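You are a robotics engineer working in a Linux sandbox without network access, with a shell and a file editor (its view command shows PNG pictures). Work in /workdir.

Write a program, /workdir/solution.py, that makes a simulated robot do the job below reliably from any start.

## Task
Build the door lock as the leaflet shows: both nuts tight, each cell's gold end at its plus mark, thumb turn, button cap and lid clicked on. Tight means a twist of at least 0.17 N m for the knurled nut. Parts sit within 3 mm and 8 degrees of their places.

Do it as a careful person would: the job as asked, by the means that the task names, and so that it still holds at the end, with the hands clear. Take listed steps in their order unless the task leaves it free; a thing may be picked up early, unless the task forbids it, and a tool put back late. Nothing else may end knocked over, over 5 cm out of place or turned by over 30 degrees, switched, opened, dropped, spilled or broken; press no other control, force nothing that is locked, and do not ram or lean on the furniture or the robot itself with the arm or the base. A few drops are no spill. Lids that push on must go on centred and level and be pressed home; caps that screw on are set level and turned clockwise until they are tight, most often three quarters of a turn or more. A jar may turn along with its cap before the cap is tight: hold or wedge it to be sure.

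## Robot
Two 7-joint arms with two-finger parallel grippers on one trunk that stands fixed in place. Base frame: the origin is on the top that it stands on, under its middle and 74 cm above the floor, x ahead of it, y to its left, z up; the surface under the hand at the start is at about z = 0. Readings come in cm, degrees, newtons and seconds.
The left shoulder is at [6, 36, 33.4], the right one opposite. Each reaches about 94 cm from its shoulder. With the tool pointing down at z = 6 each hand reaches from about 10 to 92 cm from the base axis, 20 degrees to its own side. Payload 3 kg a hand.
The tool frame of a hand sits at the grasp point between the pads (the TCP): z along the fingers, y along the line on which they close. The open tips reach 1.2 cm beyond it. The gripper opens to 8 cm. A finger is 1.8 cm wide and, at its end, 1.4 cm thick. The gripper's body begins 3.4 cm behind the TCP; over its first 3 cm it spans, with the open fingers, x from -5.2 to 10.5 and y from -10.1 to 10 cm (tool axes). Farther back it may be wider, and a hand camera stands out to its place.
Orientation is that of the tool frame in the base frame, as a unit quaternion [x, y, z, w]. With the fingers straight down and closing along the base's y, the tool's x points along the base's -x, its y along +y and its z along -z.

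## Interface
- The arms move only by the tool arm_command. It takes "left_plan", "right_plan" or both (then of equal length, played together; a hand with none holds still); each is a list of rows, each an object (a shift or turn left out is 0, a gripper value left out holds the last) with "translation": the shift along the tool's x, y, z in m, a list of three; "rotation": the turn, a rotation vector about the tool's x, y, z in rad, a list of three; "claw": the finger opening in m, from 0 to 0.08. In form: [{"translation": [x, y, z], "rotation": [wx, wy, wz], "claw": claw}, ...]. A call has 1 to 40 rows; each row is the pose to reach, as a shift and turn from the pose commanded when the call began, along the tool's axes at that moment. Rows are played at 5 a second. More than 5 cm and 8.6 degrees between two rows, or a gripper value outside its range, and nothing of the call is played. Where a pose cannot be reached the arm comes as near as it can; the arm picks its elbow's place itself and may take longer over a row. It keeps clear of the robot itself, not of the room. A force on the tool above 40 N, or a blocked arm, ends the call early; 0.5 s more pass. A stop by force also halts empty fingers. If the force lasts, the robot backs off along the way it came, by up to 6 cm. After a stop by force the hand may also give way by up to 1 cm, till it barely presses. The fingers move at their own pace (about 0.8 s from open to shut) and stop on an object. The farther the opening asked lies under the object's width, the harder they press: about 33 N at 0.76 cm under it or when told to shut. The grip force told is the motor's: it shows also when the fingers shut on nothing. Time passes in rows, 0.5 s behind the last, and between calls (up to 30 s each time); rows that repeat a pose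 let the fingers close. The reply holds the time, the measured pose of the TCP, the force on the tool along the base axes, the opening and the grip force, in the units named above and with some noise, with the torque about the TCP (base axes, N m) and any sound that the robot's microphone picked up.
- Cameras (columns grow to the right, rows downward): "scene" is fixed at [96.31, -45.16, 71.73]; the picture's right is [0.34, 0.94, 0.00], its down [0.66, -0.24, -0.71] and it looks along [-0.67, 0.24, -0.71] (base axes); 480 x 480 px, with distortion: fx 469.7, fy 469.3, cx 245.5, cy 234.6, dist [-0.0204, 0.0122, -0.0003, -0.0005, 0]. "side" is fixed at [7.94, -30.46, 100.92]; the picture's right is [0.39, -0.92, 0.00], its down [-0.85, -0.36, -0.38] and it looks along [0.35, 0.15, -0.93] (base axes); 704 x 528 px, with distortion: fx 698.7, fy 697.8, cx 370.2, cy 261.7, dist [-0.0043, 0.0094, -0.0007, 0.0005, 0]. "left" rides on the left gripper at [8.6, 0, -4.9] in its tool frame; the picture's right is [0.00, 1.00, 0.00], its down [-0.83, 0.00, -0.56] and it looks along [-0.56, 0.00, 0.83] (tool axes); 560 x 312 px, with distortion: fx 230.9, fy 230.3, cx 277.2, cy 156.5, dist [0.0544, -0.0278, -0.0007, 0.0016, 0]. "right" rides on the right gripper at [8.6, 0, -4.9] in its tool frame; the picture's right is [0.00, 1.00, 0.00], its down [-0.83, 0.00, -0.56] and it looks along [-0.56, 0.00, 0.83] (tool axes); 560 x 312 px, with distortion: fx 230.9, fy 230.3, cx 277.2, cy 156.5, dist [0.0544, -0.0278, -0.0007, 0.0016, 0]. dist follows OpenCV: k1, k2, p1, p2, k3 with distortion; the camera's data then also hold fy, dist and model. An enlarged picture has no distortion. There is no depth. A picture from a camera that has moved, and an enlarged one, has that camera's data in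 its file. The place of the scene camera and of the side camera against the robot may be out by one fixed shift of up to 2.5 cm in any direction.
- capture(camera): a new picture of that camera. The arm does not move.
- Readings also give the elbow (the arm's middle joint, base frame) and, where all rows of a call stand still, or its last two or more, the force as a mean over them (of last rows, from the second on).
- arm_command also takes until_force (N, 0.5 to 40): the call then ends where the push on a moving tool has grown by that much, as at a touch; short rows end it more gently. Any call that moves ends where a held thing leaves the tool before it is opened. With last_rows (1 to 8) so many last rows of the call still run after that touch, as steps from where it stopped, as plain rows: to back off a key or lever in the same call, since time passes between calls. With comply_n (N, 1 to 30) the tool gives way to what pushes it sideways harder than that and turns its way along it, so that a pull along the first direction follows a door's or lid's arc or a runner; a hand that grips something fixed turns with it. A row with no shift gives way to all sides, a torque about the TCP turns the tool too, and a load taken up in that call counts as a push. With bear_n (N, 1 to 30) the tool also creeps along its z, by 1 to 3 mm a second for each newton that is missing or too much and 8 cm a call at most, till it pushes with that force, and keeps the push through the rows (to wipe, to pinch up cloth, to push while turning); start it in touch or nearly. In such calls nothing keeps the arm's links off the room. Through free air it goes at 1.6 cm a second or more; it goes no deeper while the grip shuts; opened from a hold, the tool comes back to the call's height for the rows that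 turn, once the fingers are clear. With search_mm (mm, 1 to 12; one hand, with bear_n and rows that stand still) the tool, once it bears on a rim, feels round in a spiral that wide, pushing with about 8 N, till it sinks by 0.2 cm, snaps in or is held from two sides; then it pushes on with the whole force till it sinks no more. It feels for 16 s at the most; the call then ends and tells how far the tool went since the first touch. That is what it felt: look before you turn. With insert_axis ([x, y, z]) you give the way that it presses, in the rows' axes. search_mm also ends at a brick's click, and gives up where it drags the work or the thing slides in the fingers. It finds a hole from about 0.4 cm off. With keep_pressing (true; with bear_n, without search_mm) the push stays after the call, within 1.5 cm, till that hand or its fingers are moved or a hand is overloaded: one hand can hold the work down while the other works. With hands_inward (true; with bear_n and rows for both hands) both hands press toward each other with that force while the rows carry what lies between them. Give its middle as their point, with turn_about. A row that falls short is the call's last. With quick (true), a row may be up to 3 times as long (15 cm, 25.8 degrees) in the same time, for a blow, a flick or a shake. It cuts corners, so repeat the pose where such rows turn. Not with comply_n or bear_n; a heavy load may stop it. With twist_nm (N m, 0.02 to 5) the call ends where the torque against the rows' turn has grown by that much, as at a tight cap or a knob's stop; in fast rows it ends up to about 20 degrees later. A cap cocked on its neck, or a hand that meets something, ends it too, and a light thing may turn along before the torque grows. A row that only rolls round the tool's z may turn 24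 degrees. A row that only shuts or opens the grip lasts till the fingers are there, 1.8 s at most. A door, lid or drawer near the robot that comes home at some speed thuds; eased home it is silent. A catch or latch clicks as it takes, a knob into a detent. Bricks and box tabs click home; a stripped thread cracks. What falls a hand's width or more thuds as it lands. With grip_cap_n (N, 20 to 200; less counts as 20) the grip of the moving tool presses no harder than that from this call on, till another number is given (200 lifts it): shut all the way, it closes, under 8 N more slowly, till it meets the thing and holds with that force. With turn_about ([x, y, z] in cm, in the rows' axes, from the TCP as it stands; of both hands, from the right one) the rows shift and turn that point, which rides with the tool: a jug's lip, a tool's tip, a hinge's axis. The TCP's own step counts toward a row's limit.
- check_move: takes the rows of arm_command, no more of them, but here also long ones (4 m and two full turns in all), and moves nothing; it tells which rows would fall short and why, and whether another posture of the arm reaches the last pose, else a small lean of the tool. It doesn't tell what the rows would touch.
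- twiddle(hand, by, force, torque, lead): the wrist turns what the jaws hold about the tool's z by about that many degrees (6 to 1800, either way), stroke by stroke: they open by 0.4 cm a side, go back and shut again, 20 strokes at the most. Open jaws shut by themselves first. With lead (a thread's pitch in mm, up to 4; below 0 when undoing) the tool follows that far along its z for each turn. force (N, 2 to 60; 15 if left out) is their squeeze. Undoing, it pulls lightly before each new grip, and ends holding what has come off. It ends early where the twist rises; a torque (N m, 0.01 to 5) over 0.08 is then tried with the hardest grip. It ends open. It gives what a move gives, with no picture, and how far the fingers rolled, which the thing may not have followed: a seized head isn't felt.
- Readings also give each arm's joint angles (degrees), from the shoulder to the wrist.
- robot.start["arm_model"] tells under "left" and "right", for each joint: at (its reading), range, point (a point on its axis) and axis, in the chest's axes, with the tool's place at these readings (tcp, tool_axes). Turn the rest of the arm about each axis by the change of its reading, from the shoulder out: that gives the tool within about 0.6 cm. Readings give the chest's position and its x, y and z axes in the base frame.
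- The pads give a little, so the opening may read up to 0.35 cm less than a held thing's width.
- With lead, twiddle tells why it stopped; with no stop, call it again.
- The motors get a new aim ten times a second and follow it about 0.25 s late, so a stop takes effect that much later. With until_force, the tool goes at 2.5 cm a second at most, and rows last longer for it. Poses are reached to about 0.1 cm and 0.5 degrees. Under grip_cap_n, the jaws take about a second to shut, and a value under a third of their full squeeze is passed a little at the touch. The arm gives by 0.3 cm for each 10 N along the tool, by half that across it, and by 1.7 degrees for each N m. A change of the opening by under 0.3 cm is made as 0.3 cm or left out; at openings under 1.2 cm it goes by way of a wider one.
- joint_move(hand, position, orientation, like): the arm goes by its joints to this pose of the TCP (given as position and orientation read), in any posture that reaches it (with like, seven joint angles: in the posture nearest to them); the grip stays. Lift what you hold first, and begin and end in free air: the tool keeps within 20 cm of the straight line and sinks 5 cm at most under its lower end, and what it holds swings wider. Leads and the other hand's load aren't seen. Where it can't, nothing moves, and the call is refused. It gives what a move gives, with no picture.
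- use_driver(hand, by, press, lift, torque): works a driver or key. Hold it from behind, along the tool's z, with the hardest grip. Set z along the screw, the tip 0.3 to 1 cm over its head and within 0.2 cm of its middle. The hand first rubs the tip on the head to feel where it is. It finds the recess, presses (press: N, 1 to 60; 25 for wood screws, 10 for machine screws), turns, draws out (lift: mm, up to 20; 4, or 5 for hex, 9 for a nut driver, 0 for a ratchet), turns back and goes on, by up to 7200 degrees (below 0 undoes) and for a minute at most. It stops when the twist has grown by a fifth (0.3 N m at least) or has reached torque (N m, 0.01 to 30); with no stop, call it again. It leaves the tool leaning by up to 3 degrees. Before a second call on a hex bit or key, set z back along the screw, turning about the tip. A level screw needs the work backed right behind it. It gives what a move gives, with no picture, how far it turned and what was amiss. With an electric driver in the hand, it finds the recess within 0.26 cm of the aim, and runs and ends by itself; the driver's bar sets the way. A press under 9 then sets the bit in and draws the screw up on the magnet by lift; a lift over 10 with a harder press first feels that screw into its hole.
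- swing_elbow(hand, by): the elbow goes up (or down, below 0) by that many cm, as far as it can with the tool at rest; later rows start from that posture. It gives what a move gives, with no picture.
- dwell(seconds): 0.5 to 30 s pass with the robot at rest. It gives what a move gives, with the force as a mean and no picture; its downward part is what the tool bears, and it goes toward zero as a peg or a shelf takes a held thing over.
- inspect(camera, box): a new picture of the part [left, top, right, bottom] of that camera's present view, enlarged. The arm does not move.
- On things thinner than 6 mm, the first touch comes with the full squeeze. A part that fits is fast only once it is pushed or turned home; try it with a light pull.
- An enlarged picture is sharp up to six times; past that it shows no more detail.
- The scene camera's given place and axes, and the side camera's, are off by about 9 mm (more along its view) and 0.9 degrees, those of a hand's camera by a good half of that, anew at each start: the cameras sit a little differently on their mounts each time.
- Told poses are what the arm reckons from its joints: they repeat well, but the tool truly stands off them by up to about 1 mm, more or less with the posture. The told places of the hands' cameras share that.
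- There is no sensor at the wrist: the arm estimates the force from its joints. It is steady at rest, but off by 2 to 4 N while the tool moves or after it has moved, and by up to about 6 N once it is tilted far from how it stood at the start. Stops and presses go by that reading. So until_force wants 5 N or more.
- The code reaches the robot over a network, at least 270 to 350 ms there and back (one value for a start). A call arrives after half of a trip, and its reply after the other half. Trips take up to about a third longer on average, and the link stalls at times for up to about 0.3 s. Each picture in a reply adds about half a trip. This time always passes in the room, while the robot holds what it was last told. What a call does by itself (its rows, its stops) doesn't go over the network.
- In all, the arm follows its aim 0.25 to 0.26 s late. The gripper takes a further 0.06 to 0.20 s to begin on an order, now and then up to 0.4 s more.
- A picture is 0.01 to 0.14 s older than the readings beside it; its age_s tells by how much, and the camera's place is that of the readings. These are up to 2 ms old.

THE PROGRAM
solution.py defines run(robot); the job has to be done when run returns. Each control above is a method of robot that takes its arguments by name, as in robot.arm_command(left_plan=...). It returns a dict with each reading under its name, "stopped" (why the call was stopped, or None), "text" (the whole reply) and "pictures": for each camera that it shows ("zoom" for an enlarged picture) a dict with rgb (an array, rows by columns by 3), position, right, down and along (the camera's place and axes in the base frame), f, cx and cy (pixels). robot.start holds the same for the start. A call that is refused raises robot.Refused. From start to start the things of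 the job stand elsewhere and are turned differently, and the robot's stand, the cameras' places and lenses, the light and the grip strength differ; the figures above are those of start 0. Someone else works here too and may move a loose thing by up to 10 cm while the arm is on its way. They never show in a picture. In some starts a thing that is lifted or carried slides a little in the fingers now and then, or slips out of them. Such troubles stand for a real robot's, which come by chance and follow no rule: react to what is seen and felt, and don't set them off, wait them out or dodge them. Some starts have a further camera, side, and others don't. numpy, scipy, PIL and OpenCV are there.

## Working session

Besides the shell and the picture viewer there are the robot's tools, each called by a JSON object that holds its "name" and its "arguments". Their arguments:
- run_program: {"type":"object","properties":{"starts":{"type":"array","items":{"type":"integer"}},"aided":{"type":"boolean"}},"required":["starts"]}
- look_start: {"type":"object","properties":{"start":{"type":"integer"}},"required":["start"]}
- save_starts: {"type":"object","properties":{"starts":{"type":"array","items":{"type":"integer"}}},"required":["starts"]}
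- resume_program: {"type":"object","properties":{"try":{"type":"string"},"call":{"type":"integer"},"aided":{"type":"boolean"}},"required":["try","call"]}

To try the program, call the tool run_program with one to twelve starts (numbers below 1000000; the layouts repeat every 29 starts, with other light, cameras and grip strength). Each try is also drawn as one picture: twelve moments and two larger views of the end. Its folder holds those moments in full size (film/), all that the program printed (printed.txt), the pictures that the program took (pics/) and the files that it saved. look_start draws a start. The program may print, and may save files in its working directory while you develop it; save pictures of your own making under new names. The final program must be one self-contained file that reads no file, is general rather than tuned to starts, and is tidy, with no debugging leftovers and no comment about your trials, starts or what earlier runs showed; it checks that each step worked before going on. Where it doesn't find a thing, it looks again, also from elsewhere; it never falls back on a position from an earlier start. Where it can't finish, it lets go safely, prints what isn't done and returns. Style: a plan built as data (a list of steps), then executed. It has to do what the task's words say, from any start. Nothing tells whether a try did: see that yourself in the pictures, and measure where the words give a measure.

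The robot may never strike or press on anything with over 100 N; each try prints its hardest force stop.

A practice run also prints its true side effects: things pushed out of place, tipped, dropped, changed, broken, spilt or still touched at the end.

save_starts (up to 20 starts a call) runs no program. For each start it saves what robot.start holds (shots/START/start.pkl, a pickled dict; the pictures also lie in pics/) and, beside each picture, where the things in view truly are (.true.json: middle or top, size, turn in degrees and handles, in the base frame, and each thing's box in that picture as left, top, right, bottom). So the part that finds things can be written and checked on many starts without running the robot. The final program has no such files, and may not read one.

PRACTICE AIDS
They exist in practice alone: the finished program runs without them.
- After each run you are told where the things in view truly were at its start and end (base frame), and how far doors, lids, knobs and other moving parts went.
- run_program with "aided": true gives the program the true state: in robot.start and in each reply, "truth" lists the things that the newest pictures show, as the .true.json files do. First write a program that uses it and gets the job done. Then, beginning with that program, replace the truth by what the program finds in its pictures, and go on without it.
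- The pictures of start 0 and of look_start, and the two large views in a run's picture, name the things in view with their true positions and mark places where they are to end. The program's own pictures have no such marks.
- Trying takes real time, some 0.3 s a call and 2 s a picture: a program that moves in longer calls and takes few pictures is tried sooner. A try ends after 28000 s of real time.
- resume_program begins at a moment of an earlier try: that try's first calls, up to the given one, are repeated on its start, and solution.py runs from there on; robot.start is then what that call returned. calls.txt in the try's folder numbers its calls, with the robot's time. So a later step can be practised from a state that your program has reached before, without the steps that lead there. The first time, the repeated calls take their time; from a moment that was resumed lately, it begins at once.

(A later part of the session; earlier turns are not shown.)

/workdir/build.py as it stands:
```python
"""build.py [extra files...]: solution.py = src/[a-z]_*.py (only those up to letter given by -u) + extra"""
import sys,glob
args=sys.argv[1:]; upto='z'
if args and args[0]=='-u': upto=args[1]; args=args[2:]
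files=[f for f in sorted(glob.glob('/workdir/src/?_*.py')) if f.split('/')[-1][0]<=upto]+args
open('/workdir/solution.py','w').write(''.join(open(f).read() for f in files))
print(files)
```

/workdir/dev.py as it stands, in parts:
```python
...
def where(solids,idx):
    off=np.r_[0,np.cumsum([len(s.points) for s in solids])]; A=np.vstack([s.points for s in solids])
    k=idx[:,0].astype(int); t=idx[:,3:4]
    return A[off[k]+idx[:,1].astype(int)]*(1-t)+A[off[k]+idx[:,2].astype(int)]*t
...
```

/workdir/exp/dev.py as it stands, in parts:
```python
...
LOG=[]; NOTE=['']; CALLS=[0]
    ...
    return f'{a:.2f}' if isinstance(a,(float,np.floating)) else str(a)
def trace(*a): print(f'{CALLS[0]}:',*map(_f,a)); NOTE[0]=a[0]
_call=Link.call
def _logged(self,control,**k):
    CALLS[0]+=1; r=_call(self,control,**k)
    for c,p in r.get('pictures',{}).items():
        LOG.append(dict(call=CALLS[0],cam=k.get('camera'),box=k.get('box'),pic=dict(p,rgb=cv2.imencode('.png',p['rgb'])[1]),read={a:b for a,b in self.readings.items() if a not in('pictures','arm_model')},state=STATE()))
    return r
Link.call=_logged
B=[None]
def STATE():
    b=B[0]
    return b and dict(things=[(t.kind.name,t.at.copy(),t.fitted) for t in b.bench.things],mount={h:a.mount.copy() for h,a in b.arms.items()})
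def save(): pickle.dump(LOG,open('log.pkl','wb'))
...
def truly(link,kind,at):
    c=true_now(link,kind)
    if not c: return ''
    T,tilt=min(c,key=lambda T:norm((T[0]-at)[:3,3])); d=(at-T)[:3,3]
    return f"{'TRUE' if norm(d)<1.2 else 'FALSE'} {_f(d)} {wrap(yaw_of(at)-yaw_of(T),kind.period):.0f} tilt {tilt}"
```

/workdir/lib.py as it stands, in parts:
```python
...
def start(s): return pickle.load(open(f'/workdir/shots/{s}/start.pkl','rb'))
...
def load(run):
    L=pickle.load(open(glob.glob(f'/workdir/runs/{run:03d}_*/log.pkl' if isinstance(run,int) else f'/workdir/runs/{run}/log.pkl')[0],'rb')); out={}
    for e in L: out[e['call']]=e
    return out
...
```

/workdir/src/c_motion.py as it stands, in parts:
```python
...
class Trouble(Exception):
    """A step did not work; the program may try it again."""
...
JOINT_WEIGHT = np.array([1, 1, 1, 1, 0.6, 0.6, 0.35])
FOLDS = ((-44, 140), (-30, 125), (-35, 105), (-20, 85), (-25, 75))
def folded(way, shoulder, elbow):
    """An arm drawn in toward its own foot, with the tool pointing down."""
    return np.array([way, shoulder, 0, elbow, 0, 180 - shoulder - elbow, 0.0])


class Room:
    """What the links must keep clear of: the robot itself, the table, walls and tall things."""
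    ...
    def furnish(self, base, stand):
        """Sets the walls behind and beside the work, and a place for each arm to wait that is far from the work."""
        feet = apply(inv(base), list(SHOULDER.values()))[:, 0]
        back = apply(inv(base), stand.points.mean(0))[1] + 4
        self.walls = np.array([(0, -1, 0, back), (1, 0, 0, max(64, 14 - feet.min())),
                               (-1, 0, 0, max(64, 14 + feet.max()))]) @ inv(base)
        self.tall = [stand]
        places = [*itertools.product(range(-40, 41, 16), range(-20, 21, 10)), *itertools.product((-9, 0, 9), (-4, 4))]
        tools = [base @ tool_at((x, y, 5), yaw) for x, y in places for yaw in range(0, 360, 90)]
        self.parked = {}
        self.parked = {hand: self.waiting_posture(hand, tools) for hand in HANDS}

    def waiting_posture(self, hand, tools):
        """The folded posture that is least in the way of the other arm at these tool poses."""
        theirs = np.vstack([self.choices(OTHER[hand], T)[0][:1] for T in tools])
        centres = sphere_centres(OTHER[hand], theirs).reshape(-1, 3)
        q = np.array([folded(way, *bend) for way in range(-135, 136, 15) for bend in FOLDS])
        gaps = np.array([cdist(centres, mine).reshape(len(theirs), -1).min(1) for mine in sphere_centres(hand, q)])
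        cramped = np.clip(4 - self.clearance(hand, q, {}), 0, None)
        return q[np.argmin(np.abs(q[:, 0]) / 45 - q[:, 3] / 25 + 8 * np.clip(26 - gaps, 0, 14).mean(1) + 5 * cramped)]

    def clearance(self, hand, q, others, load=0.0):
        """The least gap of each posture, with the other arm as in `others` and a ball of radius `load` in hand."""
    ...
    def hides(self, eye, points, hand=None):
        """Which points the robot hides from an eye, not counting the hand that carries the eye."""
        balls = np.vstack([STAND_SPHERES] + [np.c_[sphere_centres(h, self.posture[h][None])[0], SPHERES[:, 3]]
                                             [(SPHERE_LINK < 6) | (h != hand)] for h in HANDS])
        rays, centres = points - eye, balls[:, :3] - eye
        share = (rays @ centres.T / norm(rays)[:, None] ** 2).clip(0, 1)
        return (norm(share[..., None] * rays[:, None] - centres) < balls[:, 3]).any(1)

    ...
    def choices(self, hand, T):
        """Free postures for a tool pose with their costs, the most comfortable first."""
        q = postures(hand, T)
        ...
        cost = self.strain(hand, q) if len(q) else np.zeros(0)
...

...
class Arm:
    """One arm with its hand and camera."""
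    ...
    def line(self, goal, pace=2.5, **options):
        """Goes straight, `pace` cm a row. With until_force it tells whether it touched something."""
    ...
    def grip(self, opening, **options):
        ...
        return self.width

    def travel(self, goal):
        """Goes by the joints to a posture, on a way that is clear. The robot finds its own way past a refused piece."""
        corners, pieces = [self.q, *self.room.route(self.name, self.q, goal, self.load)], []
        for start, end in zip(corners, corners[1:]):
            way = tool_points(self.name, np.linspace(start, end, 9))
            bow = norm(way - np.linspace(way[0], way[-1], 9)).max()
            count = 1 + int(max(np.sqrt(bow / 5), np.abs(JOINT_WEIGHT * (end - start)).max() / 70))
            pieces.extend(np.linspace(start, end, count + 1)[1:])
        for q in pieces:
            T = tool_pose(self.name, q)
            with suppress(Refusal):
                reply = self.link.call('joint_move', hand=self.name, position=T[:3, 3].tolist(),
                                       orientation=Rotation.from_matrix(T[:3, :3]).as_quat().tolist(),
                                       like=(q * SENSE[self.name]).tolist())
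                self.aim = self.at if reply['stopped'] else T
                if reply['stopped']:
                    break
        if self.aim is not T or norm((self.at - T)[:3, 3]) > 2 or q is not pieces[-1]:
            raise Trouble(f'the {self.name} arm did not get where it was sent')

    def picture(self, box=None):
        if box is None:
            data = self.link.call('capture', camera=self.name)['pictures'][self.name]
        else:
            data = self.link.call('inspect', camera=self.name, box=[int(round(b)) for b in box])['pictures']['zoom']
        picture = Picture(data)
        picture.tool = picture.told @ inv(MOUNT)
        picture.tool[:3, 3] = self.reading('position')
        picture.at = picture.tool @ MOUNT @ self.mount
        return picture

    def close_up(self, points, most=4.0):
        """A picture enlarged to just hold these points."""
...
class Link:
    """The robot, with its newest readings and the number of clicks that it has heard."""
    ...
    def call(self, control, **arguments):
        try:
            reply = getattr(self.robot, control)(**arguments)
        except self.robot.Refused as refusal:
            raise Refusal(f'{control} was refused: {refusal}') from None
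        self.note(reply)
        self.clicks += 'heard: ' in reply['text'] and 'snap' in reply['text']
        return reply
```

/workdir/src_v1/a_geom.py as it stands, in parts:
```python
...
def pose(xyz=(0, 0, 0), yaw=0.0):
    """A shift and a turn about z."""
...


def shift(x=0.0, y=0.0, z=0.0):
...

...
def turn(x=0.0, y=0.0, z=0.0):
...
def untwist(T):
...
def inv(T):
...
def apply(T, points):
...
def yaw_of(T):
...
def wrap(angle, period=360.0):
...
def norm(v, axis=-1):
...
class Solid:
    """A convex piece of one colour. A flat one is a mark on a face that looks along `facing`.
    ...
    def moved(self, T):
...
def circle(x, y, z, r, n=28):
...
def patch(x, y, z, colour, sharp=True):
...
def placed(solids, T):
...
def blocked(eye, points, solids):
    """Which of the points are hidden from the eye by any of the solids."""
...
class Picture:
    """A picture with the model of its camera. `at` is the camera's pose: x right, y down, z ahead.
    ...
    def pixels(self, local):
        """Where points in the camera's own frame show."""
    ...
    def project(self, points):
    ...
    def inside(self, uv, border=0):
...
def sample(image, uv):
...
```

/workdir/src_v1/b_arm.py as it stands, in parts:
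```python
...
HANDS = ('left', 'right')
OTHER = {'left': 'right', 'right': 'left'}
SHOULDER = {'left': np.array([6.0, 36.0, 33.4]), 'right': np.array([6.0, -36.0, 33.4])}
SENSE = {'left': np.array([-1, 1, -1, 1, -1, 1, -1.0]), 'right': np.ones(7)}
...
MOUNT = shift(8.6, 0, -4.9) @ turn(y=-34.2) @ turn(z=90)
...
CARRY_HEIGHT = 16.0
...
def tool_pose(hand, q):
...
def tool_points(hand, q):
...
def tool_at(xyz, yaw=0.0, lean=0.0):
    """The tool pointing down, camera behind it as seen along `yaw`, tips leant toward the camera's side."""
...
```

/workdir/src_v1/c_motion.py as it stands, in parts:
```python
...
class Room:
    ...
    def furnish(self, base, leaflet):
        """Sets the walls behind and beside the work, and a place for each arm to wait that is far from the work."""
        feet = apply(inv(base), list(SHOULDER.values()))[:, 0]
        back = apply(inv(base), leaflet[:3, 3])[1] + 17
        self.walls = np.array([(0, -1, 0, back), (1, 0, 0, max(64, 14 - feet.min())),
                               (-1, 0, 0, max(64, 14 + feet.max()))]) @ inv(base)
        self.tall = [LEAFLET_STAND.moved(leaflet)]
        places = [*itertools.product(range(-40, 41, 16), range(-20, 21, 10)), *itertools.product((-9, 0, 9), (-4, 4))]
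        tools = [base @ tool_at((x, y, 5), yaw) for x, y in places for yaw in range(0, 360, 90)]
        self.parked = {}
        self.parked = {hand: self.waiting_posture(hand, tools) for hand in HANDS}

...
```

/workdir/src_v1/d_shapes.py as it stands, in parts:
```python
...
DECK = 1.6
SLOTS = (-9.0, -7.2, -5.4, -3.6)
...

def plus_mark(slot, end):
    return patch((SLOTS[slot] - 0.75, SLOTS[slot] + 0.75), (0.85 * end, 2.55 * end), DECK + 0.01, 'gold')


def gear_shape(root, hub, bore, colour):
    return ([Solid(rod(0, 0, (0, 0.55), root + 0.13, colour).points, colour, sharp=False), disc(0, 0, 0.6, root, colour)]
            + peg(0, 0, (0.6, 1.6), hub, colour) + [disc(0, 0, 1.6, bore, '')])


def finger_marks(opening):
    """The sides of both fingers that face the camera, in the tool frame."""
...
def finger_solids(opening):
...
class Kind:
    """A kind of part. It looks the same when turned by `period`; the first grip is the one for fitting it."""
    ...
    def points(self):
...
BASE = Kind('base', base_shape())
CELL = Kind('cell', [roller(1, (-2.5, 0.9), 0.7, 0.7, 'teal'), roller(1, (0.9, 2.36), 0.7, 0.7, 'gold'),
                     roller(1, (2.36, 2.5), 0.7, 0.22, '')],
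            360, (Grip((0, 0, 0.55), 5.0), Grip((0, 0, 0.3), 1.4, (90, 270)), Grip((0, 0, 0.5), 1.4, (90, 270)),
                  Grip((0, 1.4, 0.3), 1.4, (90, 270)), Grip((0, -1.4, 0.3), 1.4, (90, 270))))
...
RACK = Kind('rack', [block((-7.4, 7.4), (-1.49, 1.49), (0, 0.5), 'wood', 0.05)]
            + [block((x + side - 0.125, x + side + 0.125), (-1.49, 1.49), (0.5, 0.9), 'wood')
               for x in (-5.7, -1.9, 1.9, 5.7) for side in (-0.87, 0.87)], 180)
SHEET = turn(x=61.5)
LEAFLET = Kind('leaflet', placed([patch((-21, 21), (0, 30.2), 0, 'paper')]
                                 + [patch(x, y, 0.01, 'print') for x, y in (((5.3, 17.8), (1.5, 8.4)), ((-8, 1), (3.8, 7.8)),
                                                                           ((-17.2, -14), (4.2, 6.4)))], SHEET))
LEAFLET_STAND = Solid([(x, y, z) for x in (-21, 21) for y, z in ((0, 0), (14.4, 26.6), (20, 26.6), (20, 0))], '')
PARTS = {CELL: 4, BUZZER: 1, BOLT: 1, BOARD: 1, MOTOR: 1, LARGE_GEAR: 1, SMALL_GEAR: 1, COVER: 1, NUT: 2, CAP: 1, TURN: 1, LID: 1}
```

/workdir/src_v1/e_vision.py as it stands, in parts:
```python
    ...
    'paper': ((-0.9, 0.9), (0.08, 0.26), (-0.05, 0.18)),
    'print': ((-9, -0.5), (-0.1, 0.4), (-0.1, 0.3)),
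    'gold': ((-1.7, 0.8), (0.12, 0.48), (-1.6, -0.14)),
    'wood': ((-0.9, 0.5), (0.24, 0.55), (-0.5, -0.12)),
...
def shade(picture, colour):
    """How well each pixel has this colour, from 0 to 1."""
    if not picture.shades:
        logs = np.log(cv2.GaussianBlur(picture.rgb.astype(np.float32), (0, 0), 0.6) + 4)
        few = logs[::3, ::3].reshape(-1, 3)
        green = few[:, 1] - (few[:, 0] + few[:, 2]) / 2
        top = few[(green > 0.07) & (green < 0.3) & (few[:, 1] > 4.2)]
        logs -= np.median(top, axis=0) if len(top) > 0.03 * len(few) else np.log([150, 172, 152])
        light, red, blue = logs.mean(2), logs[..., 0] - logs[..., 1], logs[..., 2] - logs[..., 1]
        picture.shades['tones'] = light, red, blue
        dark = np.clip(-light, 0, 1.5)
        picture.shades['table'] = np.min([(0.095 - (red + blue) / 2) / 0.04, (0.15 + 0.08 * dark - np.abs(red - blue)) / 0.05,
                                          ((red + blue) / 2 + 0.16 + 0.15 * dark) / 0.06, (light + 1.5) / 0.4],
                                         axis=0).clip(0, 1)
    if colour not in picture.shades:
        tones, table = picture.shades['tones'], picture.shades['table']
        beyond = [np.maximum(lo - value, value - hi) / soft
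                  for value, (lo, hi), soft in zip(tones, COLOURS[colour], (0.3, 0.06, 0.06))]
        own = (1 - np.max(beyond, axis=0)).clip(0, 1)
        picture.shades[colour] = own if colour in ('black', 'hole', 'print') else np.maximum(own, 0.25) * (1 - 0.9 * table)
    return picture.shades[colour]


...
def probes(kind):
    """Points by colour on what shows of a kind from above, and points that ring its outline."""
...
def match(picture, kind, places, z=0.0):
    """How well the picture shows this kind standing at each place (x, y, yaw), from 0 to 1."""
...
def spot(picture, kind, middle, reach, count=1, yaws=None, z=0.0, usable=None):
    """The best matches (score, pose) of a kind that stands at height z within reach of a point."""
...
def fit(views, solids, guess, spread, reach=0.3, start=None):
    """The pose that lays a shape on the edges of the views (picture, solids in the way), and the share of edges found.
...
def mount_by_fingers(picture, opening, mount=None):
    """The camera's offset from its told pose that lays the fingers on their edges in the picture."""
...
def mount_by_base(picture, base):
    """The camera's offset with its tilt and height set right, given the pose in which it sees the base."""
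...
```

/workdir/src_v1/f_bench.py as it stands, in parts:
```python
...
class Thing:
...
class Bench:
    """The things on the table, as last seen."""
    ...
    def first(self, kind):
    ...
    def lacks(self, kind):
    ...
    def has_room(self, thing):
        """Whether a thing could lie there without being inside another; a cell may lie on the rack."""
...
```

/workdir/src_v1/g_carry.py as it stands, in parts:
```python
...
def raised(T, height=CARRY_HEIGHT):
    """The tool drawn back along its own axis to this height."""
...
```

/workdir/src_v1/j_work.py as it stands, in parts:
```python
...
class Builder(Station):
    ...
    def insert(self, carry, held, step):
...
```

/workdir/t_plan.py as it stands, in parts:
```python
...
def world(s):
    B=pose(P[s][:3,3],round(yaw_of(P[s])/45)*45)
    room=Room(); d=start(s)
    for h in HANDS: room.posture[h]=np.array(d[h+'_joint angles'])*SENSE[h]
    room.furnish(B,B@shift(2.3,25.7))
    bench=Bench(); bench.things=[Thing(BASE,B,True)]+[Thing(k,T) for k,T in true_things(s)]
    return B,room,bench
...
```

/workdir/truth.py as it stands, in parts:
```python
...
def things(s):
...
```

```bash
cd /workdir; python - <<'E'
p='src/c_motion.py'; s=open(p).read()
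a=s.index("        for q in pieces:\n"); b=s.index("    def picture(self, box=None)")
s=s[:a]+'''        for q in pieces[:-1]:
            with suppress(Refusal):
                self.swing(q)
        self.swing(goal)

    def swing(self, q):
        T = tool_pose(self.name, q)
        stopped = self.link.call('joint_move', hand=self.name, position=T[:3, 3].tolist(),
                                 orientation=Rotation.from_matrix(T[:3, :3]).as_quat().tolist(),
                                 like=(q * SENSE[self.name]).tolist())['stopped']
        self.aim = T
        if stopped or norm((self.at - T)[:3, 3]) > 2:
            self.aim = self.at
            raise Trouble(f'the {self.name} arm was stopped on its way')

'''+s[b:]
s=s.replace("self.clicks += 'heard: ' in reply['text'] and 'snap' in reply['text']","self.clicks += 'snap' in str(reply.get('heard'))")
open(p,'w').write(s)

p='src/d_shapes.py'; s=open(p).read()
a=s.index("SHEET = turn(x=61.5)"); b=s.index("LEAFLET_STAND")
s=s[:a]+'''LEAFLET = Kind('leaflet', placed([patch((-21, 21), (0, 30.2), 0, ''), patch((-21, 21), (0, 9), 0.01, 'paper', False)],
                                 turn(x=61.5)))
'''+s[b:]
s=s.replace("PARTS = {CELL","BEHIND_BASE = Solid([(x, y, z) for x in (-30, 30) for y, z in ((22, 0), (34, 28), (42, 28), (42, 0))], '')\nPARTS = {CELL")
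open(p,'w').write(s)
p='src/e_vision.py'; s=open(p).read()
s=s.replace("    'print': ((-9, -0.5), (-0.1, 0.4), (-0.1, 0.3)),\n","").replace("('black', 'hole', 'print')","('black', 'hole')")
open(p,'w').write(s)
E
cat > src/h_look.py <<'E'


# ---------------------------------------------------------------- looking round

ON_TABLE = (0.6, 0.6, 0.04, 0.05, 0.05, 6)
ON_RACK = (0.6, 0.6, 0.3, 5, 0.05, 6)
LOOSE = sorted((RACK, *PARTS), key=lambda kind: -kind.radius)


def likeness(picture, kind, at):
    """How well the colours show this kind at about this pose."""
    near = np.array([*at[:2, 3], yaw_of(at)]) + 0.15 * np.array(list(itertools.product((-1, 0, 1), (-1, 0, 1), [0])))
    return match(picture, kind, near, at[2, 3]).max()


class Station:
    """The robot at its table: moves the hands about and keeps track of what lies where."""

    def __init__(self, robot):
        self.room, self.bench = Room(), Bench()
        self.link = Link(robot, self.room)
        self.arms = {hand: Arm(hand, self.link, self.room) for hand in HANDS}

    @property
    def base(self):
        return self.bench.first(BASE)

    # -- moving

    def rise(self, arm):
        if arm.at[2, 3] < CARRY_HEIGHT - 1:
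            arm.line(raised(arm.aim))

    def waits(self, hand):
        return np.abs(JOINT_WEIGHT * (self.room.posture[hand] - self.room.parked[hand])).max() < 15

    def park(self, arm):
        if not self.waits(arm.name):
            self.rise(arm)
            arm.travel(self.room.parked[arm.name])

    def go(self, arm, posture):
        self.rise(arm)
        self.park(self.arms[OTHER[arm.name]])
        arm.travel(posture)

    def go_look(self, point, distances, hands=HANDS, yaws=range(0, 360, 45)):
        """Brings a hand's camera over a point, and gives that arm."""
        options = []
        for hand, distance, lean, yaw in itertools.product(hands, distances, (30, 15, 0), yaws):
            tool = tool_at((0, 0, 0), yaw + yaw_of(self.base.at), lean)
            tool = shift(*(point - apply(tool @ MOUNT, [0, 0, distance]))) @ tool
            q, cost = self.room.choices(hand, tool)
            if len(q):
                options.append((cost[0] + (yaw % 180 > 0) + (30 - lean) / 8 + 3 * self.waits(hand), hand, q[0]))
        if not options:
            raise Trouble('no hand can look there')
        _, hand, q = min(options, key=lambda option: option[0])
        self.go(self.arms[hand], q)
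        return self.arms[hand]

    # -- seeing

    def view(self, arm, picture, thing):
        """A picture with the solids that may hide parts of a thing in it."""
        return picture, [*self.bench.solids(thing.xy, thing.kind.radius + 10, [thing]),
                         *placed(finger_solids(arm.width), picture.tool)]

    def in_sight(self, arm, picture, points, without=()):
        """Which points show well in a hand's picture."""
        eye = picture.at[:3, 3]
        local = apply(inv(picture.at), points)
        clear = picture.inside(picture.pixels(local), 3) & (norm(local[:, :2]) < 1.4 * local[:, 2])
        clear &= norm((points - eye)[:, :2]) < 1.3 * (eye - points)[:, 2]
        solids = [*self.bench.solids(eye, 99, without), *self.room.tall, *placed(finger_solids(arm.width), picture.tool)]
        clear[clear] = ~blocked(eye, points[clear], solids) & ~self.room.hides(eye, points[clear], arm.name)
        return clear

    def shows(self, arm, picture, thing):
        """The share of a thing's top that would show in the picture."""
        top = apply(thing.at, np.vstack(list(probes(thing.kind)[0].values())) + [0, 0, 0.05])
        return self.in_sight(arm, picture, top, [thing]).mean()

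    def examine(self, arm, thing):
        """Takes a close look at where a thing is thought to be and sets its pose right; tells whether it is there."""
        kind = thing.kind
        picture = arm.close_up(apply(thing.at, np.vstack([circle(0, 0, z, kind.radius + 1) for z in (0, kind.height)])))
        view, tries = self.view(arm, picture, thing), []
        may_be_on_rack = kind is CELL and self.bench.first(RACK) in self.bench.near(thing.xy, 1)
        for z, play in [(0, ON_TABLE)] + [(0.5, ON_RACK)] * may_be_on_rack:
            for _, at in [(0, pose((*thing.xy, z), yaw_of(thing.at)))] + spot(picture, kind, thing.xy, 1.5, z=z)[:1]:
                at, edges = fit([view], kind.solids, at, play, 0.3 + kind.radius / 20)
                tries.append((edges, likeness(picture, kind, at), at))
        edges, colours, at = max(tries, key=lambda item: item[0] * item[1])
        there = edges > 0.48 and colours > 0.3
        trace('examine', kind.name, at[:3, 3], yaw_of(at), edges, colours, there, truly(self.link, kind, at))
        if there:
            thing.at = at @ pose(yaw=kind.period * round(wrap(yaw_of(thing.at) - yaw_of(at)) / kind.period))
        return there

    def notice(self, arm):
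        """Forgets the things that have left their places in the hand's view, and adds those that are lacking."""
        picture = arm.picture()
        for thing in [t for t in self.bench.things if t.kind in PARTS and not t.fitted]:
            if (likeness(picture, thing.kind, thing.at) < 0.4 and self.shows(arm, picture, thing) > 0.9
                    and not self.examine(arm, thing)):
                self.bench.things.remove(thing)
        eye = picture.at[:3, 3]
        for kind in filter(self.bench.lacks, LOOSE):
            for score, at in spot(picture, kind, eye, 1.3 * eye[2], self.bench.lacks(kind) + 2,
                                  usable=lambda points: self.in_sight(arm, picture, points)):
                thing = Thing(kind, at)
                if (score > 0.36 and self.bench.lacks(kind) and self.bench.has_room(thing) and self.shows(arm, picture, thing) > 0.7
                        and (trace('  hit', kind.name, score) or True)
                        and self.examine(arm, thing) and self.bench.has_room(thing)):
                    self.bench.things.append(thing)
        return picture

    def search(self, kinds, around):
        """Looks over the table, near a point first and then again from other heights, till none of these kinds is lacking."""
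        grid = apply(self.base.at, list(itertools.product(range(-51, 52, 3), range(-27, 34, 3), [0.7])))
        grid = grid[~blocked(np.array([*self.base.xy, 999]), grid, self.base.solids + self.room.tall)]
        for distances in ((30, 35), (23, 40)):
            unseen = grid
            while len(unseen) > len(grid) / 60 and any(map(self.bench.lacks, kinds)):
                worth = (cdist(unseen, unseen) < 18) @ np.exp(-norm(unseen[:, :2] - around[:2]) / 20)
                target = unseen[worth.argmax()]
                unseen = unseen[norm(unseen - target) > 6]
                with suppress(Trouble):
                    arm = self.go_look(target, distances)
                    trace('station', arm.name, apply(inv(self.base.at), target), self.link.readings['t'])
                    unseen = unseen[~self.in_sight(arm, self.notice(arm), unseen)]

    # -- getting to know the place

    def survey(self):
        """Finds the base, the leaflet and the parts, and tells at which end of each slot the plus mark is."""
        leaflet = self.find_base()
        for arm in sorted(self.arms.values(), key=lambda arm: self.waits(arm.name)):
            plus_ends = next(filter(None, (self.calibrate(arm, way) for way in (0, 15, 30))), None)
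            if not plus_ends:
                raise Trouble(f'the {arm.name} camera does not show the base clearly')
            self.notice(arm)
        self.room.tall = [LEAFLET_STAND.moved(self.base.at @ leaflet)]
        self.search(LOOSE, self.base.xy)
        return plus_ends

    def find_base(self):
        """Finds the base in any picture and makes sure of it from above; tells the leaflet's pose in its frame."""
        pictures, guesses = [Picture(data) for data in self.link.robot.start['pictures'].values()], []
        for attempt in range(6):
            guesses += [hit for picture in pictures for hit in spot(picture, BASE, (35, 0), 55)[:1]]
            guesses.sort(key=lambda hit: hit[0])
            trace('base', [round(g[0], 2) for g in guesses])
            pictures = []
            with suppress(Trouble):
                if not guesses or guesses[-1][0] < 0.65 - 0.05 * attempt:
                    pictures = self.draw_back(15 * attempt)
                    continue
                guess = guesses.pop()[1]
                self.bench.things = [Thing(BASE, guess, True)]
                self.room.furnish(guess, BEHIND_BASE.moved(guess))
                pictures = [self.go_look(apply(guess, [0, 13, 0]), (38, 44), yaws=range(10 * attempt, 360, 45)).picture()]
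                base = self.locate(pictures[0], BASE, guess, 6)
                leaflet = self.locate(pictures[0], LEAFLET, base @ shift(y=26), 12)
                trace('leaflet', untwist(inv(base) @ leaflet))
                self.base.at = base
                self.room.furnish(base, LEAFLET_STAND.moved(leaflet))
                return inv(base) @ leaflet
        raise Trouble('the base and the leaflet are not to be found')

    def draw_back(self, swing):
        """Takes the hands up and outward, and gives new pictures from all cameras."""
        for arm in self.arms.values():
            arm.travel(folded(arm.q[0] + swing * np.sign(SHOULDER[arm.name][1]), *FOLDS[3]))
        return [Picture(self.link.call('capture', camera=name)['pictures'][name]) for name in self.link.robot.start['pictures']]

    def locate(self, picture, kind, guess, reach):
        """The pose of a large thing that stands within reach of a guess and is turned about the same."""
        hiding = placed(finger_solids(8), picture.tool)
        fits = [(*fit([(picture, hiding)], kind.solids, at, (3, 2, 0.3, 1, 1, 4), kind.radius / 12), score)
                for score, at in spot(picture, kind, guess[:3, 3], reach, 2, yaw_of(guess) + np.arange(-10, 11, 5))]
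        trace('locate', kind.name, [(untwist(inv(guess) @ f[0])[[0, 1, 5]].round(1).tolist(), round(f[1], 2), round(f[2], 2)) for f in fits])
        at, edges, colours = max(fits, key=lambda item: item[1] * item[2], default=(None, 0, 0))
        if edges < 0.45 or colours < 0.3:
            raise Trouble(f'the {kind.name} is not in view')
        return pose((*at[:2, 3], 0), yaw_of(at))

    def calibrate(self, arm, way):
        """Finds how the camera sits on the hand, from the fingers and the level base, and reads the plus marks."""
        with suppress(Trouble):
            self.go_look(self.base.at[:3, 3], (23, 27), [arm.name], range(way, 360, 45))
            arm.grip(7)
            whole = arm.picture()
            arm.mount, _ = mount_by_fingers(whole, arm.width)
            whole.at = whole.tool @ MOUNT @ arm.mount
            base = self.locate(whole, BASE, self.base.at, 5)
            holder, works = (arm.close_up(apply(base, [(x * side, y, 2) for x in (0, 11) for y in (-6, 6)])) for side in (-1, 1))
            marks = arm.close_up(apply(arm.at, np.vstack([m.points for m in finger_marks(arm.width)])))
            views = [(picture, placed(finger_solids(arm.width), picture.tool)) for picture in (whole, holder, works)]
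            for _ in range(3):
                arm.mount, fingers = mount_by_fingers(marks, arm.width, arm.mount)
                for picture, _ in views:
                    picture.at = picture.tool @ MOUNT @ arm.mount
                seen, edges = fit(views, BASE.solids, base, (1, 1, 1, 2, 2, 3))
                arm.mount = mount_by_base(whole, seen)
                base = whole.tool @ MOUNT @ arm.mount @ inv(whole.at) @ seen
            gold = [[sample(shade(holder, 'gold'), holder.project(apply(seen, plus_mark(slot, end)))[None]).mean()
                     for end in (1, -1)] for slot in SLOTS]
            lead = np.array(gold) @ [1, -1]
            trace('calibrated', arm.name, untwist(arm.mount), base[:3, 3], yaw_of(base), seen[2, 3], fingers, edges, lead)
            if fingers > 0.35 and edges > 0.6 and np.abs(lead).min() > 0.25:
                self.base.at = pose((*base[:2, 3], 0), yaw_of(base))
                return np.sign(lead).tolist()
        return None
E
python - <<'E'
p='/workdir/src/d_shapes.py'; s=open(p).read()
a=s.index("def plus_mark"); b=s.index("def gear_shape")
s=s[:a]+'''def plus_mark(slot, end):
    """Points on the gold plate that marks the plus end of a slot, if it is at this end."""
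    return [(slot + x, y * end, DECK) for x in (-0.38, 0.38) for y in (1.28, 2.12)]


'''+s[b:]
open(p,'w').write(s)
E
cat > exp/t5.py <<'E'

def run(robot):
    b=B[0]=Builder(robot); c0=_time.process_time()
    for c,p in robot.start['pictures'].items(): LOG.append(dict(call=-1-len(LOG),cam=c,box=None,pic=dict(p,rgb=cv2.imencode('.png',p['rgb'])[1]),read={a:v for a,v in robot.start.items() if a not in('pictures','arm_model')},state=STATE()))
    try:
        plus=b.survey()
        out=('DONE',plus,[k.name for k in LOOSE if b.bench.lacks(k)],b.link.readings['t'],'cpu',_time.process_time()-c0)
    except Exception: out=(traceback.format_exc(),)
    save(); print(*out)
E
python - <<'E'
p='/workdir/exp/dev.py'; s=open(p).read()
s=s.replace("def trace(*a): print(f'{CALLS[0]}:',*map(_f,a)); NOTE[0]=a[0]","_TR=open('trace.txt','w')\ndef trace(*a): print(f'{CALLS[0]}:',*map(_f,a),file=_TR,flush=True); NOTE[0]=a[0]")
s=s.replace("    CALLS[0]+=1; r=_call(self,control,**k)\n","""    CALLS[0]+=1
    try: r=_call(self,control,**k)
    except Refusal as e:
        CALLS[0]-=1; trace('REFUSED',control,str(e)[-70:],np.array(k.get('position',[0.])),np.array(k.get('like',[0.]))); raise
    if r.get('heard') or r.get('stopped') and 'as much as was asked' not in str(r['stopped']): trace('   >>',control,r.get('heard'),str(r.get('stopped'))[:200])
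""")
open(p,'w').write(s)
E
python build.py exp/dev.py exp/t5.py; python - <<'E'
import sys; sys.path.insert(0,'/workdir'); 
import os; os.chdir('/workdir')
from lib import *
P=pickle.load(open('plates.pkl','rb'))
for s in (0,1,6,12,16,19,21,28):
    B=P[s]; room=Room(); t=time.time(); room.furnish(B,LEAFLET_STAND.moved(B@shift(1.5,26)))
    print(s,[(q[[0,1,3]].tolist(),room.clearance(h,q[None],{}).round(1).item()) for h,q in room.parked.items()],round(time.time()-t,1))
E
sed -i 's/room.furnish(B,B@shift(2.3,25.7))/room.furnish(B,LEAFLET_STAND.moved(B@shift(1.5,26)))/' t_plan.py
```

```text
['/workdir/src/a_geom.py', '/workdir/src/b_arm.py', '/workdir/src/c_motion.py', '/workdir/src/d_shapes.py', '/workdir/src/e_vision.py', '/workdir/src/f_bench.py', '/workdir/src/g_carry.py', '/workdir/src/h_look.py', '/workdir/src/i_steps.py', '/workdir/src/j_work.py', 'exp/dev.py', 'exp/t5.py']
0 [([-30.0, -20.0, 85.0], 1.1), ([45.0, -20.0, 85.0], 9.8)] 0.4
1 [([0.0, -44.0, 140.0], 2.6), ([30.0, -35.0, 105.0], 10.1)] 0.4
6 [([-30.0, -20.0, 85.0], 1.1), ([45.0, -20.0, 85.0], 9.8)] 0.4
12 [([-30.0, -20.0, 85.0], 1.1), ([45.0, -20.0, 85.0], 9.8)] 0.4
16 [([-45.0, -20.0, 85.0], 9.8), ([30.0, -20.0, 85.0], 1.0)] 0.4
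19 [([-30.0, -20.0, 85.0], 1.1), ([45.0, -20.0, 85.0], 9.8)] 0.4
21 [([-30.0, -20.0, 85.0], 0.9), ([45.0, -20.0, 85.0], 9.8)] 0.4
28 [([0.0, -44.0, 140.0], 2.4), ([30.0, -35.0, 105.0], 10.1)] 0.3
```

```bash
cd /workdir; python - <<'E'
p='/workdir/src/c_motion.py'; s=open(p).read()
s=s.replace("self.waiting_posture(hand, tools) for","self.waiting_posture(hand, base, tools) for").replace("def waiting_posture(self, hand, tools):","def waiting_posture(self, hand, base, tools):")
s=s.replace("""        return q[np.argmin(np.abs(q[:, 0]) / 45 - q[:, 3] / 25 + 8 * np.clip(26 - gaps, 0, 14).mean(1) + 5 * cramped)]
""","""        overhead = np.clip(55 - norm(tool_points(hand, q)[:, :2] - base[:2, 3]), 0, None)
        return q[np.argmin(np.abs(q[:, 0]) / 45 - q[:, 3] / 25 + 8 * np.clip(26 - gaps, 0, 14).mean(1) + 3 * cramped + overhead / 6)]
""")
open(p,'w').write(s)
E
python build.py exp/dev.py exp/t5.py >/dev/null; python - <<'E'
import sys; sys.path.insert(0,'/workdir'); 
import os; os.chdir('/workdir')
from lib import *
P=pickle.load(open('plates.pkl','rb'))
for s in (0,1,2,3,4,5,16,28):
    B=P[s]; room=Room(); t=time.time(); room.furnish(B,LEAFLET_STAND.moved(B@shift(1.5,26)))
    print(s,B[:2,3].round(),round(yaw_of(B)),[(q[[0,1,3]].tolist(),room.clearance(h,q[None],{}).round(1).item()) for h,q in room.parked.items()],round(time.time()-t,1))
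E
```

```text
0 [ 31. -16.] -46 [([-135.0, -44.0, 140.0], 1.1), ([-135.0, -30.0, 125.0], 11.3)] 0.4
1 [ 31. -24.] -90 [([0.0, -44.0, 140.0], 2.6), ([-135.0, -30.0, 125.0], 11.3)] 0.4
2 [ 31. -24.] -90 [([0.0, -44.0, 140.0], 2.5), ([-135.0, -30.0, 125.0], 11.3)] 0.4
3 [ 31. -16.] -45 [([-135.0, -44.0, 140.0], 0.7), ([-135.0, -30.0, 125.0], 11.3)] 0.4
4 [ 31. -17.] -47 [([-135.0, -44.0, 140.0], 1.6), ([-135.0, -30.0, 125.0], 11.3)] 0.4
5 [ 35. -20.] -47 [([-135.0, -44.0, 140.0], 1.4), ([-135.0, -30.0, 125.0], 11.3)] 0.4
16 [40. 26.] -136 [([135.0, -30.0, 125.0], 11.3), ([30.0, -20.0, 85.0], 1.0)] 0.4
28 [ 30. -24.] -90 [([0.0, -44.0, 140.0], 2.4), ([-135.0, -30.0, 125.0], 11.3)] 0.4
```

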